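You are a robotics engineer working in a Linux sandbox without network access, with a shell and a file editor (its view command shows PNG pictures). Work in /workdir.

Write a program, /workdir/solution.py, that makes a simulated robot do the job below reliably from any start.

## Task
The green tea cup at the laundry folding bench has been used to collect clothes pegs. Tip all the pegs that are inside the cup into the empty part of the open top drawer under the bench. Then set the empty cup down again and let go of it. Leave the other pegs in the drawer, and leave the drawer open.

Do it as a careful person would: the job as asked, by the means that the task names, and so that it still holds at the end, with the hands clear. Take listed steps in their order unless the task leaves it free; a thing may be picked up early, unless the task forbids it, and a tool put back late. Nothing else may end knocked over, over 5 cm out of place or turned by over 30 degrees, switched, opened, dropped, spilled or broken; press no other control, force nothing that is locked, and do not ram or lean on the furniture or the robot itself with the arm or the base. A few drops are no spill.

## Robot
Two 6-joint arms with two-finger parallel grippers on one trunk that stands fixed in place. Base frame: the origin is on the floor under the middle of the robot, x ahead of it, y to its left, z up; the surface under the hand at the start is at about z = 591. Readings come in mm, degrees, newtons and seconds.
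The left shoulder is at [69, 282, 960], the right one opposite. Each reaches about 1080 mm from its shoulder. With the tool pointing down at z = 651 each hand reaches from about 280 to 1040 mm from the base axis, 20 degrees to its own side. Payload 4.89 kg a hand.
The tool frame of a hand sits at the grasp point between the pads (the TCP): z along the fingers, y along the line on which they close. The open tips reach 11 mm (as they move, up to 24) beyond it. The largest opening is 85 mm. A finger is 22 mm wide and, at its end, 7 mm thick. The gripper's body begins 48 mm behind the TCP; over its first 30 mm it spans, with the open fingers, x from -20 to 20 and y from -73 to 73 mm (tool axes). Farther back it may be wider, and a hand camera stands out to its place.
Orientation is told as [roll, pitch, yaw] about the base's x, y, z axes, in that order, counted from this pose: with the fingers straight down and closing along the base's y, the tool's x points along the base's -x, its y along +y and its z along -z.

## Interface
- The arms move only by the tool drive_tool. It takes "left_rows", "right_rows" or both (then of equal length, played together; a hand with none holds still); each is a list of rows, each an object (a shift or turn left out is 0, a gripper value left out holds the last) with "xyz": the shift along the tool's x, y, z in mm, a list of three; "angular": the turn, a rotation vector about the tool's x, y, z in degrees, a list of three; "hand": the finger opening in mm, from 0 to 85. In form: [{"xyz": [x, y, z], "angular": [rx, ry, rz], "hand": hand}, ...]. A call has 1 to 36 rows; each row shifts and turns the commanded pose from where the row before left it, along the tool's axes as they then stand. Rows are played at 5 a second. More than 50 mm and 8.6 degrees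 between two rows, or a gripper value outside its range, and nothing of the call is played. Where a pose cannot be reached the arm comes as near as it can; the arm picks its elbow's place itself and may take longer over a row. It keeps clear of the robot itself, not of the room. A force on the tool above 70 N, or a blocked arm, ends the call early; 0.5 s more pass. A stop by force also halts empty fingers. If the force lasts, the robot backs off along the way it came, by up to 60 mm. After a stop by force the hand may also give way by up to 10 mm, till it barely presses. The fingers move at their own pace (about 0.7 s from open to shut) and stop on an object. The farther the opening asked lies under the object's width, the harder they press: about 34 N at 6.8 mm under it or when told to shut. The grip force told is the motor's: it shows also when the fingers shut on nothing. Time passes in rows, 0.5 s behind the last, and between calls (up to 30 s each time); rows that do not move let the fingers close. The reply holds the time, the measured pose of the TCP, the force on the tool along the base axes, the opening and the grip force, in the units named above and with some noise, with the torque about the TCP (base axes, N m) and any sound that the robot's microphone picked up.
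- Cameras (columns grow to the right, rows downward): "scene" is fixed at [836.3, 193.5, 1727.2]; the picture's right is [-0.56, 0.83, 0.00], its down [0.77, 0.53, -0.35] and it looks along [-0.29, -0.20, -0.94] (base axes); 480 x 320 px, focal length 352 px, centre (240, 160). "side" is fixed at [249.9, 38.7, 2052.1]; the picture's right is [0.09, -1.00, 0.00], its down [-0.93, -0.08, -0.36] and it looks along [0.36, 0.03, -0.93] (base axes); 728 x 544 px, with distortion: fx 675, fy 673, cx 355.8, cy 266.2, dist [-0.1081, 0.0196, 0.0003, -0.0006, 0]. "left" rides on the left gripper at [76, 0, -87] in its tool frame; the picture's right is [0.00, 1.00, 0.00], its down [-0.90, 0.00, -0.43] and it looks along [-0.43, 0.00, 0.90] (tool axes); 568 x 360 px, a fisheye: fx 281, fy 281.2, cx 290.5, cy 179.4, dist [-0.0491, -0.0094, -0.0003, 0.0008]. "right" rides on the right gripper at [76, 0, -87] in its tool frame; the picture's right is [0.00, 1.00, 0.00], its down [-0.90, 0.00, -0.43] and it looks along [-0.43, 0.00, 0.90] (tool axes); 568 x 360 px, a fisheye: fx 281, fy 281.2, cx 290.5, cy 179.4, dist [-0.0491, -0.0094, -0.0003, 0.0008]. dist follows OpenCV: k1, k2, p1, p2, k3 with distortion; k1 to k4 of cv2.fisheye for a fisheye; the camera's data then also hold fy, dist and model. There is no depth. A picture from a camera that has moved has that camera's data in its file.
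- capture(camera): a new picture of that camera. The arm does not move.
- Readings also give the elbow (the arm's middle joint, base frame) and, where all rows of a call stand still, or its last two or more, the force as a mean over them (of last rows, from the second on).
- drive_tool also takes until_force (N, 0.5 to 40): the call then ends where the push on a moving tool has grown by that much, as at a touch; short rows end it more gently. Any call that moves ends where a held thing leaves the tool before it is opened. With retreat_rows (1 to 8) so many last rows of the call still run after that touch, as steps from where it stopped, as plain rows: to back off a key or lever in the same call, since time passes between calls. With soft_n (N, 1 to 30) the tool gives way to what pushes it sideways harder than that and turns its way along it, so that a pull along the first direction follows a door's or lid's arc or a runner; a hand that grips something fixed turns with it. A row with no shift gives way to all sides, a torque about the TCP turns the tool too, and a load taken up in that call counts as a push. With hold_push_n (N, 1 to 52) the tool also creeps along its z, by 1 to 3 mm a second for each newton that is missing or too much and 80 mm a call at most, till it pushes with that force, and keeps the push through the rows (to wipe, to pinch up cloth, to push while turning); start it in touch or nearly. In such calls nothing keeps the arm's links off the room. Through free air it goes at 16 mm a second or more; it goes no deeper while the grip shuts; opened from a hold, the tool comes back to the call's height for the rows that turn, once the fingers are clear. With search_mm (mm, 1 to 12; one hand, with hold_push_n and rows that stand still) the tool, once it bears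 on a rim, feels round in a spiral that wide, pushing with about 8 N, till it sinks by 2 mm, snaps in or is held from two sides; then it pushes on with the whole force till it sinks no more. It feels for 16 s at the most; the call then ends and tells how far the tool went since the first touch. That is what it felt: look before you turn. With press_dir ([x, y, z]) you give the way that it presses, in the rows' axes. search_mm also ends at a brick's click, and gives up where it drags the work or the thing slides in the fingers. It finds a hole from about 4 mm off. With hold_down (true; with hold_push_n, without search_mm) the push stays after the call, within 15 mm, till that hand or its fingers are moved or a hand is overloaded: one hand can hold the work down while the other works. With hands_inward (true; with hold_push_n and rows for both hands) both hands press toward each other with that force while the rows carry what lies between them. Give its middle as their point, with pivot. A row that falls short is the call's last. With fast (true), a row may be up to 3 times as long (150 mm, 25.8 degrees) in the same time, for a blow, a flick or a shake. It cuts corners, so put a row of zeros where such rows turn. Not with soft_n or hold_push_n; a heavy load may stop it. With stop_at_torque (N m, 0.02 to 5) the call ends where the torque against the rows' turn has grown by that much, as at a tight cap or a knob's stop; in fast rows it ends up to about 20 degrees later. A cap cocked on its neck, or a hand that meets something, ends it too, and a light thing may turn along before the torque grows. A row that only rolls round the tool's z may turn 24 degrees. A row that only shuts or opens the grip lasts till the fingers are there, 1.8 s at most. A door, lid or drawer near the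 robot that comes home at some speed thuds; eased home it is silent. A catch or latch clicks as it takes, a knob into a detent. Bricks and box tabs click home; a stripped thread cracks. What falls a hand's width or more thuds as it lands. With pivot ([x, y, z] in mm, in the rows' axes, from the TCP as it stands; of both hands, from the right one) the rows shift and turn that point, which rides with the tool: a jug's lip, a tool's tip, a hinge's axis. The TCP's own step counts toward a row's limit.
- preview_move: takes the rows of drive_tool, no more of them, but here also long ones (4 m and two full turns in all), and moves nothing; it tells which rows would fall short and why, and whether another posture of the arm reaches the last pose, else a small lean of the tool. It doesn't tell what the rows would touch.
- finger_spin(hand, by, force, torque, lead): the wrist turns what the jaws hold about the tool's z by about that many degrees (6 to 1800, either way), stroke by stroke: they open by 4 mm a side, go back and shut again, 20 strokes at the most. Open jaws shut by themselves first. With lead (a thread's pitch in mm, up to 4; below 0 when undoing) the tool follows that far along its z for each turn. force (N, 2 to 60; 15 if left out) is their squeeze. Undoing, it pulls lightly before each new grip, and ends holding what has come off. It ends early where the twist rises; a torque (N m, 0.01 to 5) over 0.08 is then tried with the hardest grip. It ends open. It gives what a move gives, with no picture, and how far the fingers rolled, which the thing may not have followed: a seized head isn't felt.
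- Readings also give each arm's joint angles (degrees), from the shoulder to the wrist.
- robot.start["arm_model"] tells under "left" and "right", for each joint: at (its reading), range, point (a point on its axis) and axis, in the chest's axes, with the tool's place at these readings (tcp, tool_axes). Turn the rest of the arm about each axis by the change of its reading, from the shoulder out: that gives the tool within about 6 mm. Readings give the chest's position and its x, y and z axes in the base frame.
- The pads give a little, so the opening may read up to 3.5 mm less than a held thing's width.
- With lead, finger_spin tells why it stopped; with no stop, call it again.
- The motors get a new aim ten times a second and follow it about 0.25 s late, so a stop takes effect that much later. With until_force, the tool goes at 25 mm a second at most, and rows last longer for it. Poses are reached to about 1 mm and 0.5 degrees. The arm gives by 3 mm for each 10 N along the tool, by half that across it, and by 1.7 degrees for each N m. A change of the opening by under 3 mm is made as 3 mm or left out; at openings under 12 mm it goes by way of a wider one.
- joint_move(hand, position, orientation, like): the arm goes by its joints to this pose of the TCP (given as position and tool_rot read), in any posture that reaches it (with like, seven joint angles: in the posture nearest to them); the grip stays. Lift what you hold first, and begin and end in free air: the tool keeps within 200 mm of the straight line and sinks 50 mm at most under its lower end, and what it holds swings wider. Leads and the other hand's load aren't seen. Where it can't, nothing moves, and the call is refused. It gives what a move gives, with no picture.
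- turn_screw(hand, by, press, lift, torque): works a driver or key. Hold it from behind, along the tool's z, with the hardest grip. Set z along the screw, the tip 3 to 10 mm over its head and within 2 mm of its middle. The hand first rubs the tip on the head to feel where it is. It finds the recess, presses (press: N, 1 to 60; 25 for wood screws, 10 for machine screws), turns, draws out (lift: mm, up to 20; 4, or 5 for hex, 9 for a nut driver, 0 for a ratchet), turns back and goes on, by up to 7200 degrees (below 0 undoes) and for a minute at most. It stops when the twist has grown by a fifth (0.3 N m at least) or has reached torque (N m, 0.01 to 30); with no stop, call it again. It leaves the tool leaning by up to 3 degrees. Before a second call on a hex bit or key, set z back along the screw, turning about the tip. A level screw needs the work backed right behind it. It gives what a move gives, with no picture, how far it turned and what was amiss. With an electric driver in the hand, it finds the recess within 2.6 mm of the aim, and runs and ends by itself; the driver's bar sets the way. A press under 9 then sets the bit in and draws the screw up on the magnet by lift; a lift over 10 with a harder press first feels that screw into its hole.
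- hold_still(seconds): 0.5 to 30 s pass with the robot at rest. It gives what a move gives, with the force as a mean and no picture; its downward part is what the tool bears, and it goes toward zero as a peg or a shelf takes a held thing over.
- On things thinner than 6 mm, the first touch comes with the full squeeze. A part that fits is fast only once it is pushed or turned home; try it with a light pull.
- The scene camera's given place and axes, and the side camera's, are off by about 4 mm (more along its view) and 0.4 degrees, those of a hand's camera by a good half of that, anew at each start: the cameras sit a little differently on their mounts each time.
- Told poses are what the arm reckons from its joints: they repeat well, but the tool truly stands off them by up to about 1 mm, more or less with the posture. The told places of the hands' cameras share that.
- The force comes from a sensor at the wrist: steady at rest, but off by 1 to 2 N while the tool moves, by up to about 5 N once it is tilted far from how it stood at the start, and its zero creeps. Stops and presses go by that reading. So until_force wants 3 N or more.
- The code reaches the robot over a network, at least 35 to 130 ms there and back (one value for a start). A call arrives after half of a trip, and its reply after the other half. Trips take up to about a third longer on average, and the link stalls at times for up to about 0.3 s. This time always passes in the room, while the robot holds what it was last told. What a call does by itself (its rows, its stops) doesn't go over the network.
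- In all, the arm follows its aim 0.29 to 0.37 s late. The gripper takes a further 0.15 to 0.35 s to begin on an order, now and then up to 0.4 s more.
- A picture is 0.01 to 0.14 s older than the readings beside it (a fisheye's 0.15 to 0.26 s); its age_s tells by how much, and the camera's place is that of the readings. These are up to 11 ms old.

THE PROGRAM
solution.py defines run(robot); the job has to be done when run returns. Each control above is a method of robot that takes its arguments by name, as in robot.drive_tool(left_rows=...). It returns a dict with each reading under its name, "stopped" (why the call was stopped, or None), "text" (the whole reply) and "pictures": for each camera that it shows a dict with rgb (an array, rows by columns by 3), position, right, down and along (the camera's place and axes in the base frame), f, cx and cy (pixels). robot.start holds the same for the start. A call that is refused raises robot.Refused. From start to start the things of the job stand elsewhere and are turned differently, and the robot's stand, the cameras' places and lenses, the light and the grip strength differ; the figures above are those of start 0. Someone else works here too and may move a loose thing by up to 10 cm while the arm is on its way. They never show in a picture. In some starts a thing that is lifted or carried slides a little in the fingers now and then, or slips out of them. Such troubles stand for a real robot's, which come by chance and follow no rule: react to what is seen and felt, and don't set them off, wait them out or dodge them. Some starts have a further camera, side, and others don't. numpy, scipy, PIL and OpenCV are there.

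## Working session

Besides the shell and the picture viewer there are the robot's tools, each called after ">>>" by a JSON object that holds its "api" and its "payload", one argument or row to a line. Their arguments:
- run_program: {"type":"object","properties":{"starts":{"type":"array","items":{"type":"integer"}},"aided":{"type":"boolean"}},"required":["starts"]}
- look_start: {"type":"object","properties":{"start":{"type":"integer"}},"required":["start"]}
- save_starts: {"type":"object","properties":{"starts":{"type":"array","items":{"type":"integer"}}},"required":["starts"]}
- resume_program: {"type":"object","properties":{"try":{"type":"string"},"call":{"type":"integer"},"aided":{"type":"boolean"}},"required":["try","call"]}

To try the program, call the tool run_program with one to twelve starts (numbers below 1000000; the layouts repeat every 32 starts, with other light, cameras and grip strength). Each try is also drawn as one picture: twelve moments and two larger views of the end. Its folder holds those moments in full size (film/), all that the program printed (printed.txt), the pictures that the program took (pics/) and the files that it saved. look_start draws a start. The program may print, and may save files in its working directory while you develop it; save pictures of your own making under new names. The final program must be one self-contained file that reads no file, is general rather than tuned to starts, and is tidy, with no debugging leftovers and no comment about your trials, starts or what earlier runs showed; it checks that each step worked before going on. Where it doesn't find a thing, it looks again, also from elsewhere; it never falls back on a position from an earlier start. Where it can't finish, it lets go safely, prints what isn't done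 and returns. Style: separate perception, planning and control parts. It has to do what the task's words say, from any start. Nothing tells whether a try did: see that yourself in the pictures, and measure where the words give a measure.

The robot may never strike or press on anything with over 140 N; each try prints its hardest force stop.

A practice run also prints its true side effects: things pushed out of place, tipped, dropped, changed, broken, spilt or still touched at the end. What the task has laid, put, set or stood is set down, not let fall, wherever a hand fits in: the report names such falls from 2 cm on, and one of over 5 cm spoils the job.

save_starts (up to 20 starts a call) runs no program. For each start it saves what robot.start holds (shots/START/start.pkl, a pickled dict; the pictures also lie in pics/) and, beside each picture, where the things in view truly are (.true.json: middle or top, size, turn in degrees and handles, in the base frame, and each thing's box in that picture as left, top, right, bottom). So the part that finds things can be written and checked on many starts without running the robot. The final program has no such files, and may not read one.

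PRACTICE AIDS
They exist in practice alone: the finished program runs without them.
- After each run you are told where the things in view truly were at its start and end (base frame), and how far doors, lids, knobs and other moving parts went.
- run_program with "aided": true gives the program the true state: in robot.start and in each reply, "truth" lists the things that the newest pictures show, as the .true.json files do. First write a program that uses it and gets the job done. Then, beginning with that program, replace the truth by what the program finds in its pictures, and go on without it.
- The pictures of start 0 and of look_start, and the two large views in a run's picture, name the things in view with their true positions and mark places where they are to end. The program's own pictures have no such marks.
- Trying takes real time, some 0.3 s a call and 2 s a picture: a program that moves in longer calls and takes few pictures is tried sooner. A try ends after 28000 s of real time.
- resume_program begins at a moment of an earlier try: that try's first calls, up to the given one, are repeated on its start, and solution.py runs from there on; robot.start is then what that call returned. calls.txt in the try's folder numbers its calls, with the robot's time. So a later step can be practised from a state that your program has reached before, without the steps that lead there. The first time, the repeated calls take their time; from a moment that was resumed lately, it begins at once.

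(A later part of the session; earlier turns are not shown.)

View /workdir/v/ends.png

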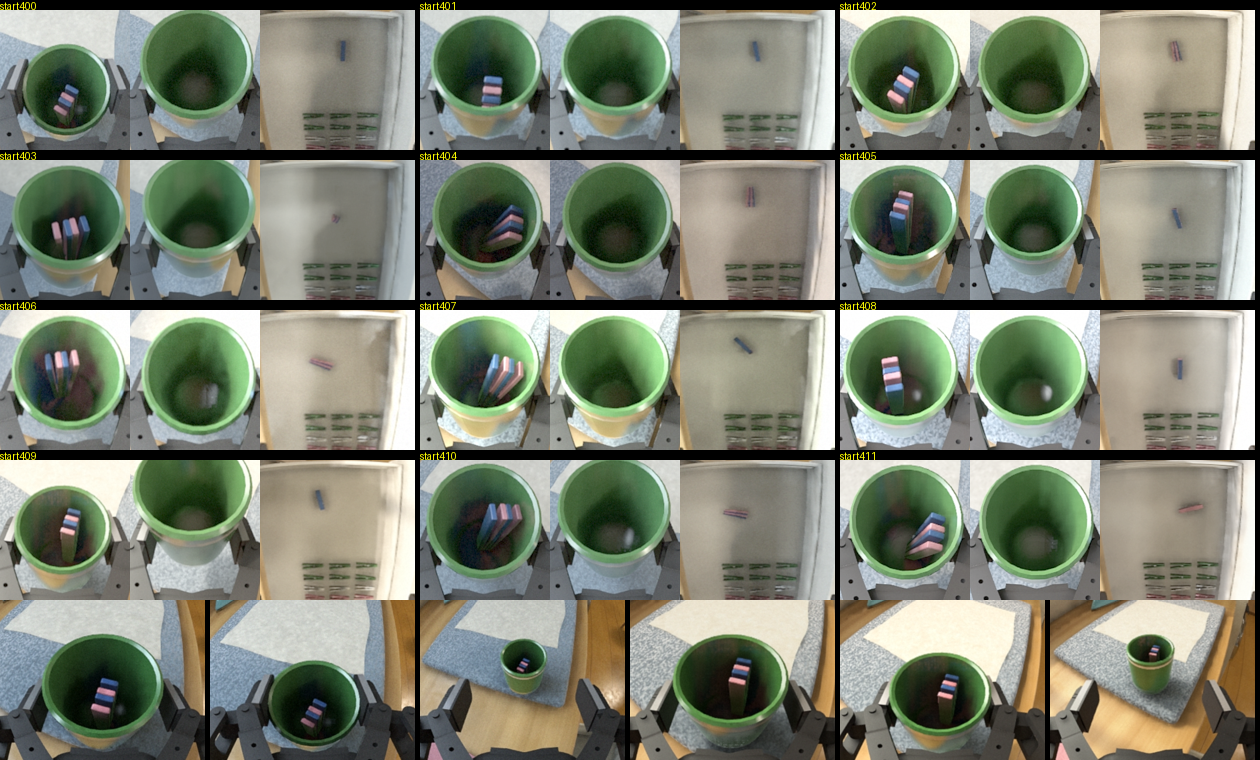

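>>> {"api": "run_program", "payload": {
  "starts": [412,413,414,415,416,417,418,419,420,421]
}}

```text
start 412: the program ran to its end; ended at 212 s after 87 calls; force stops 0; side effects: none; picture: runs/019_start412/film.png
truly, at the start (base frame, mm): tea cup middle [1010.0, 62.0, 911.0], turned -124.0 degrees; laundry chest top drawer middle [570.0, 61.0, 644.0], slid to 300.0 (shut 0.0, open 420.0); clothes peg middle [1010.0, 78.0, 907.0], turned -112.0 degrees; hand towel middle [764.0, 339.0, 853.0], its own corners [[740.0, 596.0, 854.0], [518.0, 393.0, 853.0], [787.0, 92.0, 854.0], [1009.0, 296.0, 854.0]], 100% lying open
truly, at the end (base frame, mm): tea cup middle [1003.0, 57.0, 911.0], turned -142.0 degrees; laundry chest top drawer middle [570.0, 61.0, 644.0], slid to 300.0 (shut 0.0, open 420.0); clothes peg middle [664.0, -63.0, 596.0], turned 145.0 degrees; clothes peg middle [670.0, -65.0, 596.0], turned 142.0 degrees; hand towel middle [764.0, 339.0, 853.0], its own corners [[740.0, 596.0, 854.0], [518.0, 393.0, 853.0], [787.0, 92.0, 854.0], [1009.0, 296.0, 854.0]], 100% lying open
truly, parts that move: laundry chest top drawer slides from 0 (shut) to 420 (open) mm: 300 at the start, 300 to 300 on the way, 300 at the end; clothes peg jaw turns from 0 (shut) to 17 (open) degrees: 5.6 at the start, 5.6 to 5.6 on the way, 5.6 at the end; clothes peg jaw turns from 0 (shut) to 17 (open) degrees: 5.7 at the start, 5.7 to 5.7 on the way, 5.7 at the end; iron heat dial turns from 0 (shut) to 270 (open) degrees: 0 at the start, 0 to 0 on the way, 0 at the end; clothes peg jaw turns from 0 (shut) to 17 (open) degrees: 5.6 at the start, 5.6 to 5.6 on the way, 5.6 at the end; clothes peg jaw turns from 0 (shut) to 17 (open) degrees: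 5.5 at the start, 5.5 to 5.5 on the way, 5.5 at the end; clothes peg jaw turns from 0 (shut) to 17 (open) degrees: 5.7 at the start, 5.7 to 5.7 on the way, 5.7 at the end; clothes peg jaw turns from 0 (shut) to 17 (open) degrees: 5.5 at the start, 5.5 to 5.5 on the way, 5.5 at the end
Done: the pegs are in the drawer and the empty cup stands on the bench.

start 413: the program ran to its end; ended at 75 s after 29 calls; force stops 0; side effects: none; picture: runs/019_start413/film.png
truly, at the start (base frame, mm): tea cup middle [1008.0, -48.0, 911.0], turned 176.0 degrees; laundry chest top drawer middle [605.0, 25.0, 644.0], slid to 300.0 (shut 0.0, open 420.0); clothes peg middle [1012.0, -38.0, 908.0], turned -132.0 degrees; clothes peg middle [1016.0, -34.0, 908.0], turned -132.0 degrees; hand towel middle [800.0, 303.0, 853.0], its own corners [[776.0, 561.0, 854.0], [553.0, 358.0, 853.0], [822.0, 57.0, 854.0], [1044.0, 261.0, 854.0]], 100% lying open
truly, at the end (base frame, mm): tea cup middle [1011.0, -49.0, 911.0], turned 175.0 degrees; laundry chest top drawer middle [605.0, 25.0, 644.0], slid to 300.0 (shut 0.0, open 420.0); clothes peg middle [694.0, -85.0, 596.0], turned -141.0 degrees; clothes peg middle [698.0, -83.0, 596.0], turned -139.0 degrees; hand towel middle [800.0, 303.0, 853.0], its own corners [[776.0, 561.0, 854.0], [553.0, 358.0, 853.0], [822.0, 57.0, 854.0], [1044.0, 261.0, 854.0]], 100% lying open
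truly, parts that move: laundry chest top drawer slides from 0 (shut) to 420 (open) mm: 300 at the start, 300 to 300 on the way, 300 at the end; clothes peg jaw turns from 0 (shut) to 17 (open) degrees: 5.6 at the start, 5.6 to 5.6 on the way, 5.6 at the end; clothes peg jaw turns from 0 (shut) to 17 (open) degrees: 5.7 at the start, 5.7 to 5.7 on the way, 5.7 at the end; clothes peg jaw turns from 0 (shut) to 17 (open) degrees: 5.6 at the start, 5.6 to 5.6 on the way, 5.6 at the end; clothes peg jaw turns from 0 (shut) to 17 (open) degrees: 5.7 at the start, 5.7 to 5.7 on the way, 5.7 at the end; clothes peg jaw turns from 0 (shut) to 17 (open) degrees: 5.6 at the start, 5.6 to 5.6 on the way, 5.6 at the end; clothes peg jaw turns from 0 (shut) to 17 (open) degrees: 5.7 at the start, 5.7 to 5.7 on the way, 5.7 at the end; clothes peg jaw turns from 0 (shut) to 17 (open) degrees: 5.9 at the start, 5.9 to 5.9 on the way, 5.9 at the end
Done: the pegs are in the drawer and the empty cup stands on the bench.

start 414: the program ran to its end; ended at 72 s after 29 calls; force stops 0; side effects: none; picture: runs/019_start414/film.png
truly, at the start (base frame, mm): tea cup middle [981.0, -79.0, 911.0], turned -64.0 degrees; laundry chest top drawer middle [570.0, -10.0, 644.0], slid to 300.0 (shut 0.0, open 420.0); clothes peg middle [983.0, -67.0, 908.0], turned -60.0 degrees
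truly, at the end (base frame, mm): tea cup middle [983.0, -81.0, 911.0], turned -68.0 degrees; laundry chest top drawer middle [570.0, -10.0, 644.0], slid to 300.0 (shut 0.0, open 420.0); clothes peg middle [688.0, -152.0, 596.0], turned -138.0 degrees; clothes peg middle [692.0, -149.0, 596.0], turned -142.0 degrees
truly, parts that move: laundry chest top drawer slides from 0 (shut) to 420 (open) mm: 300 at the start, 300 to 300 on the way, 300 at the end; clothes peg jaw turns from 0 (shut) to 17 (open) degrees: 5.9 at the start, 5.9 to 5.9 on the way, 5.9 at the end; clothes peg jaw turns from 0 (shut) to 17 (open) degrees: 5.6 at the start, 5.6 to 5.6 on the way, 5.6 at the end; clothes peg jaw turns from 0 (shut) to 17 (open) degrees: 5.7 at the start, 5.7 to 5.7 on the way, 5.7 at the end; clothes peg jaw turns from 0 (shut) to 17 (open) degrees: 5.6 at the start, 5.6 to 5.6 on the way, 5.6 at the end; clothes peg jaw turns from 0 (shut) to 17 (open) degrees: 5.7 at the start, 5.7 to 5.7 on the way, 5.7 at the end; clothes peg jaw turns from 0 (shut) to 17 (open) degrees: 5.6 at the start, 5.6 to 5.6 on the way, 5.6 at the end; clothes peg jaw turns from 0 (shut) to 17 (open) degrees: 5.7 at the start, 5.7 to 5.7 on the way, 5.7 at the end
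Done: the pegs are in the drawer and the empty cup stands on the bench.

start 415: the program ran to its end; ended at 75 s after 29 calls; force stops 0; side effects: none; picture: runs/019_start415/film.png
truly, at the start (base frame, mm): tea cup middle [933.0, -81.0, 911.0], turned -98.0 degrees; laundry chest top drawer middle [570.0, -10.0, 644.0], slid to 300.0 (shut 0.0, open 420.0); clothes peg middle [922.0, -72.0, 908.0], turned -56.0 degrees; hand towel middle [764.0, 268.0, 853.0], its own corners [[740.0, 526.0, 854.0], [518.0, 322.0, 853.0], [787.0, 22.0, 854.0], [1009.0, 225.0, 854.0]], 100% lying open
truly, at the end (base frame, mm): tea cup middle [937.0, -84.0, 911.0], turned -100.0 degrees; laundry chest top drawer middle [570.0, -10.0, 644.0], slid to 300.0 (shut 0.0, open 420.0); clothes peg middle [721.0, -156.0, 596.0], turned 51.0 degrees; clothes peg middle [718.0, -161.0, 596.0], turned 54.0 degrees; hand towel middle [764.0, 268.0, 853.0], its own corners [[740.0, 526.0, 854.0], [518.0, 322.0, 853.0], [787.0, 22.0, 854.0], [1009.0, 225.0, 854.0]], 100% lying open
truly, parts that move: laundry chest top drawer slides from 0 (shut) to 420 (open) mm: 300 at the start, 300 to 300 on the way, 300 at the end; clothes peg jaw turns from 0 (shut) to 17 (open) degrees: 5.7 at the start, 5.7 to 5.7 on the way, 5.7 at the end; clothes peg jaw turns from 0 (shut) to 17 (open) degrees: 5.6 at the start, 5.6 to 5.6 on the way, 5.6 at the end; clothes peg jaw turns from 0 (shut) to 17 (open) degrees: 5.6 at the start, 5.6 to 5.6 on the way, 5.6 at the end; clothes peg jaw turns from 0 (shut) to 17 (open) degrees: 5.7 at the start, 5.7 to 5.7 on the way, 5.7 at the end; clothes peg jaw turns from 0 (shut) to 17 (open) degrees: 5.6 at the start,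 5.6 to 5.6 on the way, 5.6 at the end; clothes peg jaw turns from 0 (shut) to 17 (open) degrees: 5.7 at the start, 5.7 to 5.7 on the way, 5.7 at the end; clothes peg jaw turns from 0 (shut) to 17 (open) degrees: 5.7 at the start, 5.7 to 5.7 on the way, 5.7 at the end
Done: the pegs are in the drawer and the empty cup stands on the bench.

start 416: the program ran to its end; ended at 100 s after 45 calls; force stops 0; side effects: none; picture: runs/019_start416/film.png
truly, at the start (base frame, mm): tea cup middle [921.0, -24.0, 911.0], turned 62.0 degrees; laundry chest top drawer middle [535.0, 25.0, 644.0], slid to 300.0 (shut 0.0, open 420.0); clothes peg middle [924.0, -34.0, 909.0], turned 83.0 degrees; clothes peg middle [924.0, -40.0, 907.0], turned 83.0 degrees; hand towel middle [729.0, 303.0, 853.0], its own corners [[705.0, 561.0, 854.0], [483.0, 358.0, 853.0], [751.0, 57.0, 854.0], [974.0, 261.0, 854.0]], 100% lying open
truly, at the end (base frame, mm): tea cup middle [922.0, -27.0, 911.0], turned 50.0 degrees; laundry chest top drawer middle [535.0, 25.0, 644.0], slid to 300.0 (shut 0.0, open 420.0); clothes peg middle [630.0, -87.0, 596.0], turned 62.0 degrees; clothes peg middle [628.0, -92.0, 596.0], turned 58.0 degrees; hand towel middle [729.0, 303.0, 853.0], its own corners [[705.0, 561.0, 854.0], [483.0, 358.0, 853.0], [751.0, 57.0, 854.0], [974.0, 261.0, 854.0]], 100% lying open
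truly, parts that move: laundry chest top drawer slides from 0 (shut) to 420 (open) mm: 300 at the start, 300 to 300 on the way, 300 at the end; clothes peg jaw turns from 0 (shut) to 17 (open) degrees: 5.7 at the start, 5.7 to 5.7 on the way, 5.7 at the end; clothes peg jaw turns from 0 (shut) to 17 (open) degrees: 5.6 at the start, 5.6 to 5.6 on the way, 5.6 at the end; clothes peg jaw turns from 0 (shut) to 17 (open) degrees: 5.7 at the start, 5.7 to 5.7 on the way, 5.7 at the end; clothes peg jaw turns from 0 (shut) to 17 (open) degrees: 5.6 at the start, 5.6 to 5.6 on the way, 5.6 at the end; clothes peg jaw turns from 0 (shut) to 17 (open) degrees: 5.7 at the start, 5.7 to 5.7 on the way, 5.7 at the end; clothes peg jaw turns from 0 (shut) to 17 (open) degrees: 5.6 at the start, 5.6 to 5.6 on the way, 5.6 at the end; clothes peg jaw turns from 0 (shut) to 17 (open) degrees: 5.7 at the start, 5.7 to 5.7 on the way, 5.7 at the end
Done: the pegs are in the drawer and the empty cup stands on the bench.

start 417: the program ran to its end; ended at 74 s after 29 calls; force stops 0; side effects: none; picture: runs/019_start417/film.png
truly, at the start (base frame, mm): tea cup middle [990.0, -69.0, 911.0], turned 61.0 degrees; laundry chest top drawer middle [535.0, -45.0, 644.0], slid to 300.0 (shut 0.0, open 420.0); clothes peg middle [987.0, -70.0, 908.0], turned 113.0 degrees; clothes peg middle [989.0, -75.0, 908.0], turned 113.0 degrees; hand towel middle [729.0, 233.0, 853.0], its own corners [[705.0, 490.0, 854.0], [483.0, 287.0, 853.0], [751.0, -14.0, 854.0], [974.0, 190.0, 854.0]], 100% lying open
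truly, at the end (base frame, mm): tea cup middle [990.0, -69.0, 911.0], turned 63.0 degrees; laundry chest top drawer middle [535.0, -45.0, 644.0], slid to 300.0 (shut 0.0, open 420.0); clothes peg middle [599.0, -160.0, 596.0], turned 62.0 degrees; clothes peg middle [596.0, -165.0, 596.0], turned 58.0 degrees; hand towel middle [729.0, 233.0, 853.0], its own corners [[705.0, 490.0, 854.0], [483.0, 287.0, 853.0], [751.0, -14.0, 854.0], [974.0, 190.0, 854.0]], 100% lying open
truly, parts that move: laundry chest top drawer slides from 0 (shut) to 420 (open) mm: 300 at the start, 300 to 300 on the way, 300 at the end; clothes peg jaw turns from 0 (shut) to 17 (open) degrees: 5.6 at the start, 5.6 to 5.6 on the way, 5.6 at the end; clothes peg jaw turns from 0 (shut) to 17 (open) degrees: 5.6 at the start, 5.6 to 5.6 on the way, 5.6 at the end; clothes peg jaw turns from 0 (shut) to 17 (open) degrees: 5.7 at the start, 5.7 to 5.7 on the way, 5.7 at the end; iron heat dial turns from 0 (shut) to 270 (open) degrees: 0 at the start, 0 to 0 on the way, 0 at the end; clothes peg jaw turns from 0 (shut) to 17 (open) degrees: 5.7 at the start, 5.7 to 5.7 on the way, 5.7 at the end; clothes peg jaw turns from 0 (shut) to 17 (open) degrees: 5.6 at the start, 5.6 to 5.6 on the way, 5.6 at the end; clothes peg jaw turns from 0 (shut) to 17 (open) degrees: 5.7 at the start, 5.7 to 5.7 on the way, 5.7 at the end
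Done: the pegs are in the drawer and the empty cup stands on the bench.

start 418: the program ran to its end; ended at 77 s after 30 calls; force stops 0; side effects: none; picture: runs/019_start418/film.png
truly, at the start (base frame, mm): tea cup middle [957.0, -75.0, 911.0], turned -157.0 degrees; laundry chest top drawer middle [570.0, -10.0, 644.0], slid to 300.0 (shut 0.0, open 420.0); clothes peg middle [961.0, -65.0, 909.0], turned -138.0 degrees; clothes peg middle [965.0, -61.0, 907.0], turned -138.0 degrees; hand towel middle [764.0, 268.0, 853.0], its own corners [[740.0, 526.0, 854.0], [518.0, 322.0, 853.0], [787.0, 22.0, 854.0], [1009.0, 225.0, 854.0]], 100% lying open
truly, at the end (base frame, mm): tea cup middle [960.0, -76.0, 911.0], turned -157.0 degrees; laundry chest top drawer middle [570.0, -10.0, 644.0], slid to 300.0 (shut 0.0, open 420.0); clothes peg middle [648.0, -131.0, 621.0], turned -148.0 degrees; clothes peg middle [652.0, -129.0, 621.0], turned -148.0 degrees; hand towel middle [764.0, 268.0, 853.0], its own corners [[740.0, 526.0, 854.0], [518.0, 322.0, 853.0], [787.0, 22.0, 854.0], [1009.0, 225.0, 854.0]], 100% lying open; clothes peg jaw middle [640.0, -136.0, 622.0], turned to 5.5 degrees (shut 0.0, open 17.0); clothes peg jaw middle [645.0, -133.0, 621.0], turned to 5.7 degrees (shut 0.0, open 17.0)
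truly, parts that move: laundry chest top drawer slides from 0 (shut) to 420 (open) mm: 300 at the start, 300 to 300 on the way, 300 at the end; clothes peg jaw turns from 0 (shut) to 17 (open) degrees: 5.6 at the start, 5.6 to 5.6 on the way, 5.6 at the end; clothes peg jaw turns from 0 (shut) to 17 (open) degrees: 5.7 at the start, 5.7 to 5.7 on the way, 5.7 at the end; clothes peg jaw turns from 0 (shut) to 17 (open) degrees: 5.7 at the start, 5.7 to 5.7 on the way, 5.7 at the end; clothes peg jaw turns from 0 (shut) to 17 (open) degrees: 5.6 at the start, 5.6 to 5.6 on the way, 5.6 at the end; clothes peg jaw turns from 0 (shut) to 17 (open) degrees: 5.7 at the start, 5.7 to 5.7 on the way, 5.7 at the end; clothes peg jaw turns from 0 (shut) to 17 (open) degrees: 5.6 at the start, 5.6 to 5.6 on the way, 5.6 at the end; clothes peg jaw turns from 0 (shut) to 17 (open) degrees: 5.7 at the start, 5.7 to 5.7 on the way, 5.7 at the end
Done: the pegs are in the drawer and the empty cup stands on the bench.

start 419: the program ran to its end; ended at 75 s after 30 calls; force stops 0; side effects: none; picture: runs/019_start419/film.png
truly, at the start (base frame, mm): tea cup middle [906.0, -40.0, 911.0], turned 177.0 degrees; laundry chest top drawer middle [535.0, 25.0, 644.0], slid to 300.0 (shut 0.0, open 420.0); clothes peg middle [916.0, -34.0, 908.0], turned -171.0 degrees; clothes peg middle [920.0, -33.0, 907.0], turned -171.0 degrees; hand towel middle [729.0, 303.0, 853.0], its own corners [[705.0, 561.0, 854.0], [483.0, 358.0, 853.0], [751.0, 57.0, 854.0], [974.0, 261.0, 854.0]], 100% lying open
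truly, at the end (base frame, mm): tea cup middle [910.0, -42.0, 911.0], turned -176.0 degrees; laundry chest top drawer middle [535.0, 25.0, 644.0], slid to 300.0 (shut 0.0, open 420.0); clothes peg middle [654.0, -128.0, 602.0], turned -42.0 degrees; clothes peg middle [654.0, -127.0, 606.0], turned 138.0 degrees; hand towel middle [729.0, 303.0, 853.0], its own corners [[705.0, 561.0, 854.0], [483.0, 358.0, 853.0], [751.0, 57.0, 854.0], [974.0, 261.0, 854.0]], 100% lying open
truly, parts that move: laundry chest top drawer slides from 0 (shut) to 420 (open) mm: 300 at the start, 300 to 300 on the way, 300 at the end; clothes peg jaw turns from 0 (shut) to 17 (open) degrees: 5.7 at the start, 5.7 to 5.7 on the way, 5.7 at the end; clothes peg jaw turns from 0 (shut) to 17 (open) degrees: 5.8 at the start, 5.8 to 5.8 on the way, 5.8 at the end; clothes peg jaw turns from 0 (shut) to 17 (open) degrees: 5.7 at the start, 5.7 to 5.7 on the way, 5.7 at the end; clothes peg jaw turns from 0 (shut) to 17 (open) degrees: 5.8 at the start, 5.8 to 5.8 on the way, 5.8 at the end; clothes peg jaw turns from 0 (shut) to 17 (open) degrees: 5.7 at the start, 5.7 to 5.7 on the way, 5.7 at the end; clothes peg jaw turns from 0 (shut) to 17 (open) degrees: 5.6 at the start, 5.6 to 5.6 on the way, 5.6 at the end; clothes peg jaw turns from 0 (shut) to 17 (open) degrees: 5.7 at the start, 5.7 to 5.7 on the way, 5.7 at the end
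Done: the pegs are in the drawer and the empty cup stands on the bench.

start 420: the program ran to its end; ended at 135 s after 66 calls; force stops 0; side effects: none; picture: runs/019_start420/film.png
truly, at the start (base frame, mm): tea cup middle [990.0, -55.0, 911.0], turned -4.0 degrees; laundry chest top drawer middle [535.0, -45.0, 644.0], slid to 300.0 (shut 0.0, open 420.0); clothes peg middle [993.0, -63.0, 907.0], turned 27.0 degrees; clothes peg middle [988.0, -65.0, 907.0], turned 25.0 degrees; hand towel middle [729.0, 233.0, 853.0], its own corners [[705.0, 490.0, 854.0], [483.0, 287.0, 853.0], [751.0, -14.0, 854.0], [974.0, 190.0, 854.0]], 100% lying open
truly, at the end (base frame, mm): tea cup middle [1010.0, -65.0, 911.0], turned 16.0 degrees; laundry chest top drawer middle [535.0, -45.0, 644.0], slid to 300.0 (shut 0.0, open 420.0); clothes peg middle [668.0, -117.0, 606.0], turned -133.0 degrees; hand towel middle [729.0, 233.0, 853.0], its own corners [[705.0, 490.0, 854.0], [483.0, 287.0, 853.0], [751.0, -14.0, 854.0], [974.0, 190.0, 854.0]], 100% lying open
truly, parts that move: laundry chest top drawer slides from 0 (shut) to 420 (open) mm: 300 at the start, 300 to 300 on the way, 300 at the end; clothes peg jaw turns from 0 (shut) to 17 (open) degrees: 5.7 at the start, 5.7 to 5.7 on the way, 5.7 at the end; clothes peg jaw turns from 0 (shut) to 17 (open) degrees: 5.6 at the start, 5.6 to 5.6 on the way, 5.6 at the end; iron heat dial turns from 0 (shut) to 270 (open) degrees: 0 at the start, 0 to 0 on the way, 0 at the end; clothes peg jaw turns from 0 (shut) to 17 (open) degrees: 5.7 at the start, 5.7 to 5.7 on the way, 5.7 at the end; clothes peg jaw turns from 0 (shut) to 17 (open) degrees: 5.6 at the start, 5.6 to 5.6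 on the way, 5.6 at the end; clothes peg jaw turns from 0 (shut) to 17 (open) degrees: 5.7 at the start, 5.7 to 5.7 on the way, 5.7 at the end; clothes peg jaw turns from 0 (shut) to 17 (open) degrees: 5.6 at the start, 5.6 to 5.6 on the way, 5.6 at the end
Done: the pegs are in the drawer and the empty cup stands on the bench.

start 421: the program ran to its end; ended at 75 s after 30 calls; force stops 0; side effects: none; picture: runs/019_start421/film.png
truly, at the start (base frame, mm): tea cup middle [921.0, -58.0, 911.0], turned -167.0 degrees; laundry chest top drawer middle [535.0, 25.0, 644.0], slid to 300.0 (shut 0.0, open 420.0); clothes peg middle [921.0, -48.0, 908.0], turned -125.0 degrees; clothes peg middle [924.0, -44.0, 908.0], turned -125.0 degrees; hand towel middle [729.0, 303.0, 853.0], its own corners [[705.0, 561.0, 854.0], [483.0, 358.0, 853.0], [751.0, 57.0, 854.0], [974.0, 261.0, 854.0]], 100% lying open
truly, at the end (base frame, mm): tea cup middle [922.0, -59.0, 911.0], turned -170.0 degrees; laundry chest top drawer middle [535.0, 25.0, 644.0], slid to 300.0 (shut 0.0, open 420.0); clothes peg middle [628.0, -74.0, 596.0], turned -140.0 degrees; clothes peg middle [631.0, -71.0, 596.0], turned -137.0 degrees; hand towel middle [729.0, 303.0, 853.0], its own corners [[705.0, 561.0, 854.0], [483.0, 358.0, 853.0], [751.0, 57.0, 854.0], [974.0, 261.0, 854.0]], 100% lying open
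truly, parts that move: laundry chest top drawer slides from 0 (shut) to 420 (open) mm: 300 at the start, 300 to 300 on the way, 300 at the end; clothes peg jaw turns from 0 (shut) to 17 (open) degrees: 5.6 at the start, 5.6 to 5.6 on the way, 5.6 at the end; clothes peg jaw turns from 0 (shut) to 17 (open) degrees: 5.7 at the start, 5.7 to 5.7 on the way, 5.7 at the end; clothes peg jaw turns from 0 (shut) to 17 (open) degrees: 5.6 at the start, 5.6 to 5.6 on the way, 5.6 at the end; clothes peg jaw turns from 0 (shut) to 17 (open) degrees: 5.7 at the start, 5.7 to 5.7 on the way, 5.7 at the end; clothes peg jaw turns from 0 (shut) to 17 (open) degrees: 5.6 at the start, 5.6 to 5.6 on the way, 5.6 at the end; clothes peg jaw turns from 0 (shut) to 17 (open) degrees: 5.7 at the start, 5.7 to 5.7 on the way, 5.7 at the end; clothes peg jaw turns from 0 (shut) to 17 (open) degrees: 5.7 at the start, 5.7 to 5.7 on the way, 5.7 at the end
Done: the pegs are in the drawer and the empty cup stands on the bench.
```

>>> {"api": "run_program", "payload": {
  "starts": [422,423,424,425,426,427,428,429,430,431]
}}

```text
start 422: the program ran to its end; ended at 45 s after 19 calls; force stops 0; side effects: yunomi tipped; picture: runs/020_start422/film.png
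truly, at the start (base frame, mm): tea cup middle [704.0, -650.0, 911.0], turned -27.0 degrees; laundry chest top drawer middle [396.0, -310.0, 644.0], slid to 300.0 (shut 0.0, open 420.0); clothes peg middle [704.0, -658.0, 907.0], turned 7.0 degrees; clothes peg middle [700.0, -659.0, 907.0], turned 6.0 degrees; clothes peg jaw middle [709.0, -658.0, 908.0], turned to 5.7 degrees (shut 0.0, open 17.0); clothes peg jaw middle [713.0, -658.0, 907.0], turned to 5.6 degrees (shut 0.0, open 17.0); hand towel middle [730.0, -251.0, 853.0], its own corners [[895.0, -51.0, 854.0], [594.0, -38.0, 853.0], [572.0, -441.0, 854.0], [873.0, -454.0, 854.0]], 100% lying open; handkerchief middle [709.0, -828.0, 873.0], its own corners [[850.0, -958.0, 873.0], [839.0, -698.0, 874.0], [577.0, -704.0, 873.0], [587.0, -964.0, 874.0]], 100% lying open; ironing pad middle [710.0, -830.0, 861.0], turned 90.0 degrees
truly, at the end (base frame, mm): tea cup middle [555.0, -502.0, 881.0], turned 38.0 degrees; laundry chest top drawer middle [396.0, -310.0, 644.0], slid to 300.0 (shut 0.0, open 420.0); clothes peg middle [539.0, -487.0, 859.0], turned 37.0 degrees; clothes peg middle [536.0, -489.0, 859.0], turned 38.0 degrees; clothes peg jaw middle [542.0, -483.0, 859.0], turned to 5.7 degrees (shut 0.0, open 17.0); clothes peg jaw middle [546.0, -481.0, 859.0], turned to 5.5 degrees (shut 0.0, open 17.0); hand towel middle [730.0, -251.0, 853.0], its own corners [[895.0, -51.0, 854.0], [594.0, -38.0, 853.0], [572.0, -441.0, 854.0], [873.0, -454.0, 854.0]], 100% lying open; clothes peg jaw middle [446.0, -296.0, 596.0], turned to -0.0 degrees (shut 0.0, open 17.0); clothes peg middle [446.0, -287.0, 596.0], turned -87.0 degrees; clothes peg jaw middle [446.0, -252.0, 596.0], turned to -0.0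 degrees (shut 0.0, open 17.0); clothes peg jaw middle [371.0, -296.0, 596.0], turned to -0.0 degrees (shut 0.0, open 17.0); clothes peg middle [446.0, -243.0, 596.0], turned -93.0 degrees; clothes peg middle [371.0, -287.0, 596.0], turned -86.0 degrees; clothes peg jaw middle [371.0, -254.0, 596.0], turned to -0.0 degrees (shut 0.0, open 17.0)
truly, parts that move: laundry chest top drawer slides from 0 (shut) to 420 (open) mm: 300 at the start, 300 to 300 on the way, 300 at the end; clothes peg jaw turns from 0 (shut) to 17 (open) degrees: 5.7 at the start, 5.7 to 5.7 on the way, 5.7 at the end; clothes peg jaw turns from 0 (shut) to 17 (open) degrees: 5.6 at the start, 5.6 to 5.6 on the way, 5.6 at the end; iron heat dial turns from 0 (shut) to 270 (open) degrees: 0 at the start, 0 to 0 on the way, 0 at the end; clothes peg jaw turns from 0 (shut) to 17 (open) degrees: 5.7 at the start, 5.7 to 5.7 on the way, 5.7 at the end; clothes peg jaw turns from 0 (shut) to 17 (open) degrees: 5.7 at the start, 5.7 to 5.7 on the way, 5.7 at the end; clothes peg jaw turns from 0 (shut) to 17 (open) degrees: 5.6 at the start, 5.6 to 5.6 on the way, 5.6 at the end; clothes peg jaw turns from 0 (shut) to 17 (open) degrees: 5.7 at the start, 5.7 to 5.7 on the way, 5.7 at the end
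Not done: the cup doesn't stand upright. The pegs may still be in the cup. It wasn't seen standing at the end.

start 423: the program ran to its end; ended at 78 s after 30 calls; force stops 0; side effects: none; picture: runs/020_start423/film.png
truly, at the start (base frame, mm): tea cup middle [897.0, -137.0, 911.0], turned -94.0 degrees; laundry chest top drawer middle [535.0, -45.0, 644.0], slid to 300.0 (shut 0.0, open 420.0); clothes peg middle [888.0, -134.0, 908.0], turned -52.0 degrees; clothes peg middle [884.0, -129.0, 908.0], turned -52.0 degrees; hand towel middle [729.0, 233.0, 853.0], its own corners [[705.0, 490.0, 854.0], [483.0, 287.0, 853.0], [751.0, -14.0, 854.0], [974.0, 190.0, 854.0]], 100% lying open
truly, at the end (base frame, mm): tea cup middle [901.0, -139.0, 911.0], turned -94.0 degrees; laundry chest top drawer middle [535.0, -45.0, 644.0], slid to 300.0 (shut 0.0, open 420.0); clothes peg middle [681.0, -166.0, 596.0], turned -107.0 degrees; clothes peg middle [683.0, -161.0, 596.0], turned -111.0 degrees; hand towel middle [729.0, 233.0, 853.0], its own corners [[705.0, 490.0, 854.0], [483.0, 287.0, 853.0], [751.0, -14.0, 854.0], [974.0, 190.0, 854.0]], 100% lying open
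truly, parts that move: laundry chest top drawer slides from 0 (shut) to 420 (open) mm: 300 at the start, 300 to 300 on the way, 300 at the end; clothes peg jaw turns from 0 (shut) to 17 (open) degrees: 5.7 at the start, 5.7 to 5.7 on the way, 5.7 at the end; clothes peg jaw turns from 0 (shut) to 17 (open) degrees: 5.6 at the start, 5.6 to 5.6 on the way, 5.6 at the end; clothes peg jaw turns from 0 (shut) to 17 (open) degrees: 5.6 at the start, 5.6 to 5.6 on the way, 5.6 at the end; clothes peg jaw turns from 0 (shut) to 17 (open) degrees: 5.7 at the start, 5.7 to 5.7 on the way, 5.7 at the end; clothes peg jaw turns from 0 (shut) to 17 (open) degrees: 5.6 at the start, 5.6 to 5.6 on the way, 5.6 at the end; clothes peg jaw turns from 0 (shut) to 17 (open) degrees: 5.7 at the start, 5.7 to 5.7 on the way, 5.7 at the end; clothes peg jaw turns from 0 (shut) to 17 (open) degrees: 5.7 at the start, 5.7 to 5.7 on the way, 5.7 at the end
Done: the pegs are in the drawer and the empty cup stands on the bench.

start 424: the program ran to its end; ended at 77 s after 30 calls; force stops 0; side effects: none; picture: runs/020_start424/film.png
truly, at the start (base frame, mm): tea cup middle [914.0, -29.0, 911.0], turned -35.0 degrees; laundry chest top drawer middle [535.0, 25.0, 644.0], slid to 300.0 (shut 0.0, open 420.0); clothes peg middle [910.0, -32.0, 908.0], turned -32.0 degrees; clothes peg middle [906.0, -29.0, 908.0], turned -32.0 degrees
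truly, at the end (base frame, mm): tea cup middle [913.0, -28.0, 911.0], turned -18.0 degrees; laundry chest top drawer middle [535.0, 25.0, 644.0], slid to 300.0 (shut 0.0, open 420.0); clothes peg middle [604.0, -86.0, 596.0], turned 67.0 degrees; clothes peg middle [601.0, -91.0, 596.0], turned 63.0 degrees
truly, parts that move: laundry chest top drawer slides from 0 (shut) to 420 (open) mm: 300 at the start, 300 to 300 on the way, 300 at the end; clothes peg jaw turns from 0 (shut) to 17 (open) degrees: 5.8 at the start, 5.8 to 5.8 on the way, 5.8 at the end; clothes peg jaw turns from 0 (shut) to 17 (open) degrees: 5.7 at the start, 5.7 to 5.7 on the way, 5.7 at the end; clothes peg jaw turns from 0 (shut) to 17 (open) degrees: 5.7 at the start, 5.7 to 5.7 on the way, 5.7 at the end; clothes peg jaw turns from 0 (shut) to 17 (open) degrees: 5.6 at the start, 5.6 to 5.6 on the way, 5.6 at the end; clothes peg jaw turns from 0 (shut) to 17 (open) degrees: 5.7 at the start, 5.7 to 5.7 on the way, 5.7 at the end; clothes peg jaw turns from 0 (shut) to 17 (open) degrees: 5.6 at the start, 5.6 to 5.6 on the way, 5.6 at the end; clothes peg jaw turns from 0 (shut) to 17 (open) degrees: 6.3 at the start, 6.3 to 6.3 on the way, 6.3 at the end
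Done: the pegs are in the drawer and the empty cup stands on the bench.

start 425: the program ran to its end; ended at 136 s after 64 calls; force stops 0; side effects: none; picture: runs/020_start425/film.png
truly, at the start (base frame, mm): tea cup middle [1024.0, -27.0, 911.0], turned 68.0 degrees; laundry chest top drawer middle [605.0, 25.0, 644.0], slid to 300.0 (shut 0.0, open 420.0); clothes peg middle [1031.0, -21.0, 908.0], turned 145.0 degrees; clothes peg middle [1035.0, -24.0, 908.0], turned 145.0 degrees; hand towel middle [800.0, 303.0, 853.0], its own corners [[776.0, 561.0, 854.0], [553.0, 358.0, 853.0], [822.0, 57.0, 854.0], [1044.0, 261.0, 854.0]], 100% lying open
truly, at the end (base frame, mm): tea cup middle [1034.0, -29.0, 911.0], turned 66.0 degrees; laundry chest top drawer middle [605.0, 25.0, 644.0], slid to 300.0 (shut 0.0, open 420.0); clothes peg middle [690.0, -56.0, 596.0], turned 120.0 degrees; clothes peg middle [691.0, -58.0, 593.0], turned 120.0 degrees; hand towel middle [800.0, 303.0, 853.0], its own corners [[776.0, 561.0, 854.0], [553.0, 358.0, 853.0], [822.0, 57.0, 854.0], [1044.0, 261.0, 854.0]], 100% lying open; clothes peg jaw middle [690.0, -56.0, 605.0], turned to 5.3 degrees (shut 0.0, open 17.0)
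truly, parts that move: laundry chest top drawer slides from 0 (shut) to 420 (open) mm: 300 at the start, 300 to 300 on the way, 300 at the end; clothes peg jaw turns from 0 (shut) to 17 (open) degrees: 5.6 at the start, 5.6 to 5.6 on the way, 5.6 at the end; clothes peg jaw turns from 0 (shut) to 17 (open) degrees: 5.7 at the start, 5.7 to 5.7 on the way, 5.7 at the end; clothes peg jaw turns from 0 (shut) to 17 (open) degrees: 5.7 at the start, 5.7 to 5.7 on the way, 5.7 at the end; clothes peg jaw turns from 0 (shut) to 17 (open) degrees: 5.6 at the start, 5.6 to 5.6 on the way, 5.6 at the end; clothes peg jaw turns from 0 (shut) to 17 (open) degrees: 5.7 at the start, 5.7 to 5.7 on the way, 5.7 at the end; clothes peg jaw turns from 0 (shut) to 17 (open) degrees: 5.6 at the start, 5.6 to 5.6 on the way, 5.6 at the end; clothes peg jaw turns from 0 (shut) to 17 (open) degrees: 5.7 at the start, 5.7 to 5.7 on the way, 5.7 at the end
Done: the pegs are in the drawer and the empty cup stands on the bench.

start 426: the program ran to its end; ended at 75 s after 29 calls; force stops 0; side effects: none; picture: runs/020_start426/film.png
truly, at the start (base frame, mm): tea cup middle [895.0, -62.0, 911.0], turned 42.0 degrees; laundry chest top drawer middle [535.0, 25.0, 644.0], slid to 300.0 (shut 0.0, open 420.0); clothes peg middle [898.0, -66.0, 908.0], turned 55.0 degrees; clothes peg middle [895.0, -71.0, 908.0], turned 55.0 degrees; hand towel middle [729.0, 303.0, 853.0], its own corners [[705.0, 561.0, 854.0], [483.0, 358.0, 853.0], [751.0, 57.0, 854.0], [974.0, 261.0, 854.0]], 100% lying open
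truly, at the end (base frame, mm): tea cup middle [895.0, -61.0, 911.0], turned 42.0 degrees; laundry chest top drawer middle [535.0, 25.0, 644.0], slid to 300.0 (shut 0.0, open 420.0); clothes peg middle [623.0, -99.0, 596.0], turned 98.0 degrees; clothes peg middle [624.0, -104.0, 596.0], turned 95.0 degrees; hand towel middle [729.0, 303.0, 853.0], its own corners [[705.0, 561.0, 854.0], [483.0, 358.0, 853.0], [751.0, 57.0, 854.0], [974.0, 261.0, 854.0]], 100% lying open
truly, parts that move: laundry chest top drawer slides from 0 (shut) to 420 (open) mm: 300 at the start, 300 to 300 on the way, 300 at the end; clothes peg jaw turns from 0 (shut) to 17 (open) degrees: 5.6 at the start, 5.6 to 6.2 on the way, 6 at the end; clothes peg jaw turns from 0 (shut) to 17 (open) degrees: 5.7 at the start, 5.7 to 5.7 on the way, 5.7 at the end; clothes peg jaw turns from 0 (shut) to 17 (open) degrees: 5.6 at the start, 5.6 to 5.6 on the way, 5.6 at the end; clothes peg jaw turns from 0 (shut) to 17 (open) degrees: 5.7 at the start, 5.7 to 5.7 on the way, 5.7 at the end; clothes peg jaw turns from 0 (shut) to 17 (open) degrees: 5.6 at the start, 5.6 to 5.6 on the way, 5.6 at the end; clothes peg jaw turns from 0 (shut) to 17 (open) degrees: 5.8 at the start, 5.7 to 5.8 on the way, 5.7 at the end; clothes peg jaw turns from 0 (shut) to 17 (open) degrees: 5.6 at the start, 5.6 to 5.6 on the way, 5.6 at the end
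Done: the pegs are in the drawer and the empty cup stands on the bench.

start 427: the program ran to its end; ended at 75 s after 29 calls; force stops 0; side effects: none; picture: runs/020_start427/film.png
truly, at the start (base frame, mm): tea cup middle [955.0, -11.0, 911.0], turned 93.0 degrees; laundry chest top drawer middle [535.0, 25.0, 644.0], slid to 300.0 (shut 0.0, open 420.0); clothes peg middle [960.0, -12.0, 908.0], turned 111.0 degrees; clothes peg middle [962.0, -16.0, 908.0], turned 111.0 degrees; hand towel middle [729.0, 303.0, 853.0], its own corners [[705.0, 561.0, 854.0], [483.0, 358.0, 853.0], [751.0, 57.0, 854.0], [974.0, 261.0, 854.0]], 100% lying open
truly, at the end (base frame, mm): tea cup middle [949.0, -8.0, 911.0], turned 82.0 degrees; laundry chest top drawer middle [535.0, 25.0, 644.0], slid to 300.0 (shut 0.0, open 420.0); clothes peg middle [640.0, -65.0, 596.0], turned 41.0 degrees; clothes peg middle [636.0, -69.0, 596.0], turned 37.0 degrees; hand towel middle [729.0, 303.0, 853.0], its own corners [[705.0, 561.0, 854.0], [483.0, 358.0, 853.0], [751.0, 57.0, 854.0], [974.0, 261.0, 854.0]], 100% lying open
truly, parts that move: laundry chest top drawer slides from 0 (shut) to 420 (open) mm: 300 at the start, 300 to 300 on the way, 300 at the end; clothes peg jaw turns from 0 (shut) to 17 (open) degrees: 5.7 at the start, 5.7 to 5.7 on the way, 5.7 at the end; clothes peg jaw turns from 0 (shut) to 17 (open) degrees: 5.8 at the start, 5.8 to 5.8 on the way, 5.8 at the end; clothes peg jaw turns from 0 (shut) to 17 (open) degrees: 5.7 at the start, 5.7 to 5.7 on the way, 5.7 at the end; clothes peg jaw turns from 0 (shut) to 17 (open) degrees: 5.6 at the start, 5.6 to 5.6 on the way, 5.6 at the end; clothes peg jaw turns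 from 0 (shut) to 17 (open) degrees: 5.7 at the start, 5.7 to 5.7 on the way, 5.7 at the end; clothes peg jaw turns from 0 (shut) to 17 (open) degrees: 5.6 at the start, 5.6 to 5.6 on the way, 5.6 at the end; clothes peg jaw turns from 0 (shut) to 17 (open) degrees: 5.5 at the start, 5.5 to 5.5 on the way, 5.5 at the end
Done: the pegs are in the drawer and the empty cup stands on the bench.

start 428: the program ran to its end; ended at 98 s after 44 calls; force stops 0; side effects: none; picture: runs/020_start428/film.png
truly, at the start (base frame, mm): tea cup middle [923.0, -102.0, 911.0], turned -25.0 degrees; laundry chest top drawer middle [570.0, -10.0, 644.0], slid to 300.0 (shut 0.0, open 420.0); clothes peg middle [921.0, -106.0, 908.0], turned 2.0 degrees; clothes peg middle [915.0, -107.0, 908.0], turned 2.0 degrees; hand towel middle [764.0, 268.0, 853.0], its own corners [[740.0, 526.0, 854.0], [518.0, 322.0, 853.0], [787.0, 22.0, 854.0], [1009.0, 225.0, 854.0]], 100% lying open
truly, at the end (base frame, mm): tea cup middle [922.0, -101.0, 911.0], turned -22.0 degrees; laundry chest top drawer middle [570.0, -10.0, 644.0], slid to 300.0 (shut 0.0, open 420.0); clothes peg middle [658.0, -138.0, 596.0], turned 60.0 degrees; clothes peg middle [656.0, -142.0, 596.0], turned 58.0 degrees; hand towel middle [764.0, 268.0, 853.0], its own corners [[740.0, 526.0, 854.0], [518.0, 322.0, 853.0], [787.0, 22.0, 854.0], [1009.0, 225.0, 854.0]], 100% lying open
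truly, parts that move: laundry chest top drawer slides from 0 (shut) to 420 (open) mm: 300 at the start, 300 to 300 on the way, 300 at the end; clothes peg jaw turns from 0 (shut) to 17 (open) degrees: 5.7 at the start, 5.7 to 5.7 on the way, 5.7 at the end; clothes peg jaw turns from 0 (shut) to 17 (open) degrees: 5.6 at the start, 5.6 to 5.6 on the way, 5.6 at the end; clothes peg jaw turns from 0 (shut) to 17 (open) degrees: -0 at the start, -0 to -0 on the way, -0 at the end; clothes peg jaw turns from 0 (shut) to 17 (open) degrees: 5.7 at the start, 5.5 to 5.7 on the way, 5.5 at the end; clothes peg jaw turns from 0 (shut) to 17 (open) degrees: 5.6 at the start, 5.6 to 5.6 on the way, 5.6 at the end; clothes peg jaw turns from 0 (shut) to 17 (open) degrees: 5.7 at the start, 5.7 to 5.7 on the way, 5.7 at the end; clothes peg jaw turns from 0 (shut) to 17 (open) degrees: 5.6 at the start, 5.6 to 5.6 on the way, 5.6 at the end
Done: the pegs are in the drawer and the empty cup stands on the bench.

start 429: the program ran to its end; ended at 77 s after 30 calls; force stops 0; side effects: none; picture: runs/020_start429/film.png
truly, at the start (base frame, mm): tea cup middle [1008.0, -47.0, 911.0], turned 10.0 degrees; laundry chest top drawer middle [570.0, -10.0, 644.0], slid to 300.0 (shut 0.0, open 420.0); clothes peg middle [1013.0, -53.0, 907.0], turned 41.0 degrees; clothes peg middle [1009.0, -56.0, 907.0], turned 39.0 degrees; hand towel middle [764.0, 268.0, 853.0], its own corners [[740.0, 526.0, 854.0], [518.0, 322.0, 853.0], [787.0, 22.0, 854.0], [1009.0, 225.0, 854.0]], 100% lying open
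truly, at the end (base frame, mm): tea cup middle [1007.0, -46.0, 911.0], turned 11.0 degrees; laundry chest top drawer middle [570.0, -10.0, 644.0], slid to 300.0 (shut 0.0, open 420.0); clothes peg middle [721.0, -109.0, 596.0], turned -27.0 degrees; clothes peg middle [720.0, -109.0, 593.0], turned -27.0 degrees; hand towel middle [764.0, 268.0, 853.0], its own corners [[740.0, 526.0, 854.0], [518.0, 322.0, 853.0], [787.0, 22.0, 854.0], [1009.0, 225.0, 854.0]], 100% lying open; clothes peg jaw middle [721.0, -109.0, 605.0], turned to 5.5 degrees (shut 0.0, open 17.0)
truly, parts that move: laundry chest top drawer slides from 0 (shut) to 420 (open) mm: 300 at the start, 300 to 300 on the way, 300 at the end; clothes peg jaw turns from 0 (shut) to 17 (open) degrees: 5.7 at the start, 5.7 to 5.7 on the way, 5.7 at the end; clothes peg jaw turns from 0 (shut) to 17 (open) degrees: 5.6 at the start, 5.6 to 5.6 on the way, 5.6 at the end; iron heat dial turns from 0 (shut) to 270 (open) degrees: 0 at the start, 0 to 0 on the way, 0 at the end; clothes peg jaw turns from 0 (shut) to 17 (open) degrees: 5.7 at the start, 5.7 to 5.7 on the way, 5.7 at the end; clothes peg jaw turns from 0 (shut) to 17 (open) degrees: 5.6 at the start, 5.6 to 5.6 on the way, 5.6 at the end; clothes peg jaw turns from 0 (shut) to 17 (open) degrees: 5.7 at the start, 5.7 to 5.7 on the way, 5.7 at the end; clothes peg jaw turns from 0 (shut) to 17 (open) degrees: 5.6 at the start, 5.6 to 5.6 on the way, 5.6 at the end
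Done: the pegs are in the drawer and the empty cup stands on the bench.

start 430: the program ran to its end; ended at 76 s after 30 calls; force stops 0; side effects: none; picture: runs/020_start430/film.png
truly, at the start (base frame, mm): tea cup middle [1030.0, -25.0, 911.0], turned 164.0 degrees; laundry chest top drawer middle [570.0, -10.0, 644.0], slid to 300.0 (shut 0.0, open 420.0); clothes peg middle [1041.0, -12.0, 908.0], turned -150.0 degrees; hand towel middle [764.0, 268.0, 853.0], its own corners [[740.0, 526.0, 854.0], [518.0, 322.0, 853.0], [787.0, 22.0, 854.0], [1009.0, 225.0, 854.0]], 100% lying open
truly, at the end (base frame, mm): tea cup middle [1031.0, -25.0, 911.0], turned 164.0 degrees; laundry chest top drawer middle [570.0, -10.0, 644.0], slid to 300.0 (shut 0.0, open 420.0); clothes peg middle [700.0, -139.0, 596.0], turned -121.0 degrees; clothes peg middle [703.0, -135.0, 596.0], turned -123.0 degrees; hand towel middle [764.0, 268.0, 853.0], its own corners [[740.0, 526.0, 854.0], [518.0, 322.0, 853.0], [787.0, 22.0, 854.0], [1009.0, 225.0, 854.0]], 100% lying open
truly, parts that move: laundry chest top drawer slides from 0 (shut) to 420 (open) mm: 300 at the start, 300 to 300 on the way, 300 at the end; clothes peg jaw turns from 0 (shut) to 17 (open) degrees: 5.6 at the start, 5.6 to 5.6 on the way, 5.6 at the end; clothes peg jaw turns from 0 (shut) to 17 (open) degrees: 5.7 at the start, 5.7 to 5.7 on the way, 5.7 at the end; iron heat dial turns from 0 (shut) to 270 (open) degrees: 0 at the start, 0 to 0 on the way, 0 at the end; clothes peg jaw turns from 0 (shut) to 17 (open) degrees: 5.6 at the start, 5.6 to 5.6 on the way, 5.6 at the end; clothes peg jaw turns from 0 (shut) to 17 (open) degrees: 5.7 at the start, 5.7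 to 5.7 on the way, 5.7 at the end; clothes peg jaw turns from 0 (shut) to 17 (open) degrees: 5.6 at the start, 5.6 to 5.6 on the way, 5.6 at the end; clothes peg jaw turns from 0 (shut) to 17 (open) degrees: 5.7 at the start, 5.7 to 5.7 on the way, 5.7 at the end
Done: the pegs are in the drawer and the empty cup stands on the bench.

start 431: the program ran to its end; ended at 108 s after 49 calls; force stops 0; side effects: none; picture: runs/020_start431/film.png
truly, at the start (base frame, mm): tea cup middle [981.0, -27.0, 911.0], turned -135.0 degrees; laundry chest top drawer middle [570.0, -10.0, 644.0], slid to 300.0 (shut 0.0, open 420.0); clothes peg middle [973.0, -25.0, 908.0], turned -77.0 degrees; hand towel middle [764.0, 268.0, 853.0], its own corners [[740.0, 526.0, 854.0], [518.0, 322.0, 853.0], [787.0, 22.0, 854.0], [1009.0, 225.0, 854.0]], 100% lying open
truly, at the end (base frame, mm): tea cup middle [1002.0, -39.0, 911.0], turned -126.0 degrees; laundry chest top drawer middle [570.0, -10.0, 644.0], slid to 300.0 (shut 0.0, open 420.0); clothes peg middle [636.0, -160.0, 606.0], turned 76.0 degrees; hand towel middle [764.0, 268.0, 853.0], its own corners [[740.0, 526.0, 854.0], [518.0, 322.0, 853.0], [787.0, 22.0, 854.0], [1009.0, 225.0, 854.0]], 100% lying open
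truly, parts that move: laundry chest top drawer slides from 0 (shut) to 420 (open) mm: 300 at the start, 300 to 300 on the way, 300 at the end; clothes peg jaw turns from 0 (shut) to 17 (open) degrees: 5.6 at the start, 5.6 to 5.6 on the way, 5.6 at the end; clothes peg jaw turns from 0 (shut) to 17 (open) degrees: 5.7 at the start, 5.7 to 5.7 on the way, 5.7 at the end; clothes peg jaw turns from 0 (shut) to 17 (open) degrees: 5.7 at the start, 5.7 to 5.7 on the way, 5.7 at the end; clothes peg jaw turns from 0 (shut) to 17 (open) degrees: 5.6 at the start, 5.6 to 5.6 on the way, 5.6 at the end; clothes peg jaw turns from 0 (shut) to 17 (open) degrees: 5.7 at the start, 5.7 to 5.7 on the way, 5.7 at the end; clothes peg jaw turns from 0 (shut) to 17 (open) degrees: 5.6 at the start, 5.6 to 5.6 on the way, 5.6 at the end; clothes peg jaw turns from 0 (shut) to 17 (open) degrees: 6.1 at the start, 6.1 to 6.1 on the way, 6.1 at the end
Done: the pegs are in the drawer and the empty cup stands on the bench.
```

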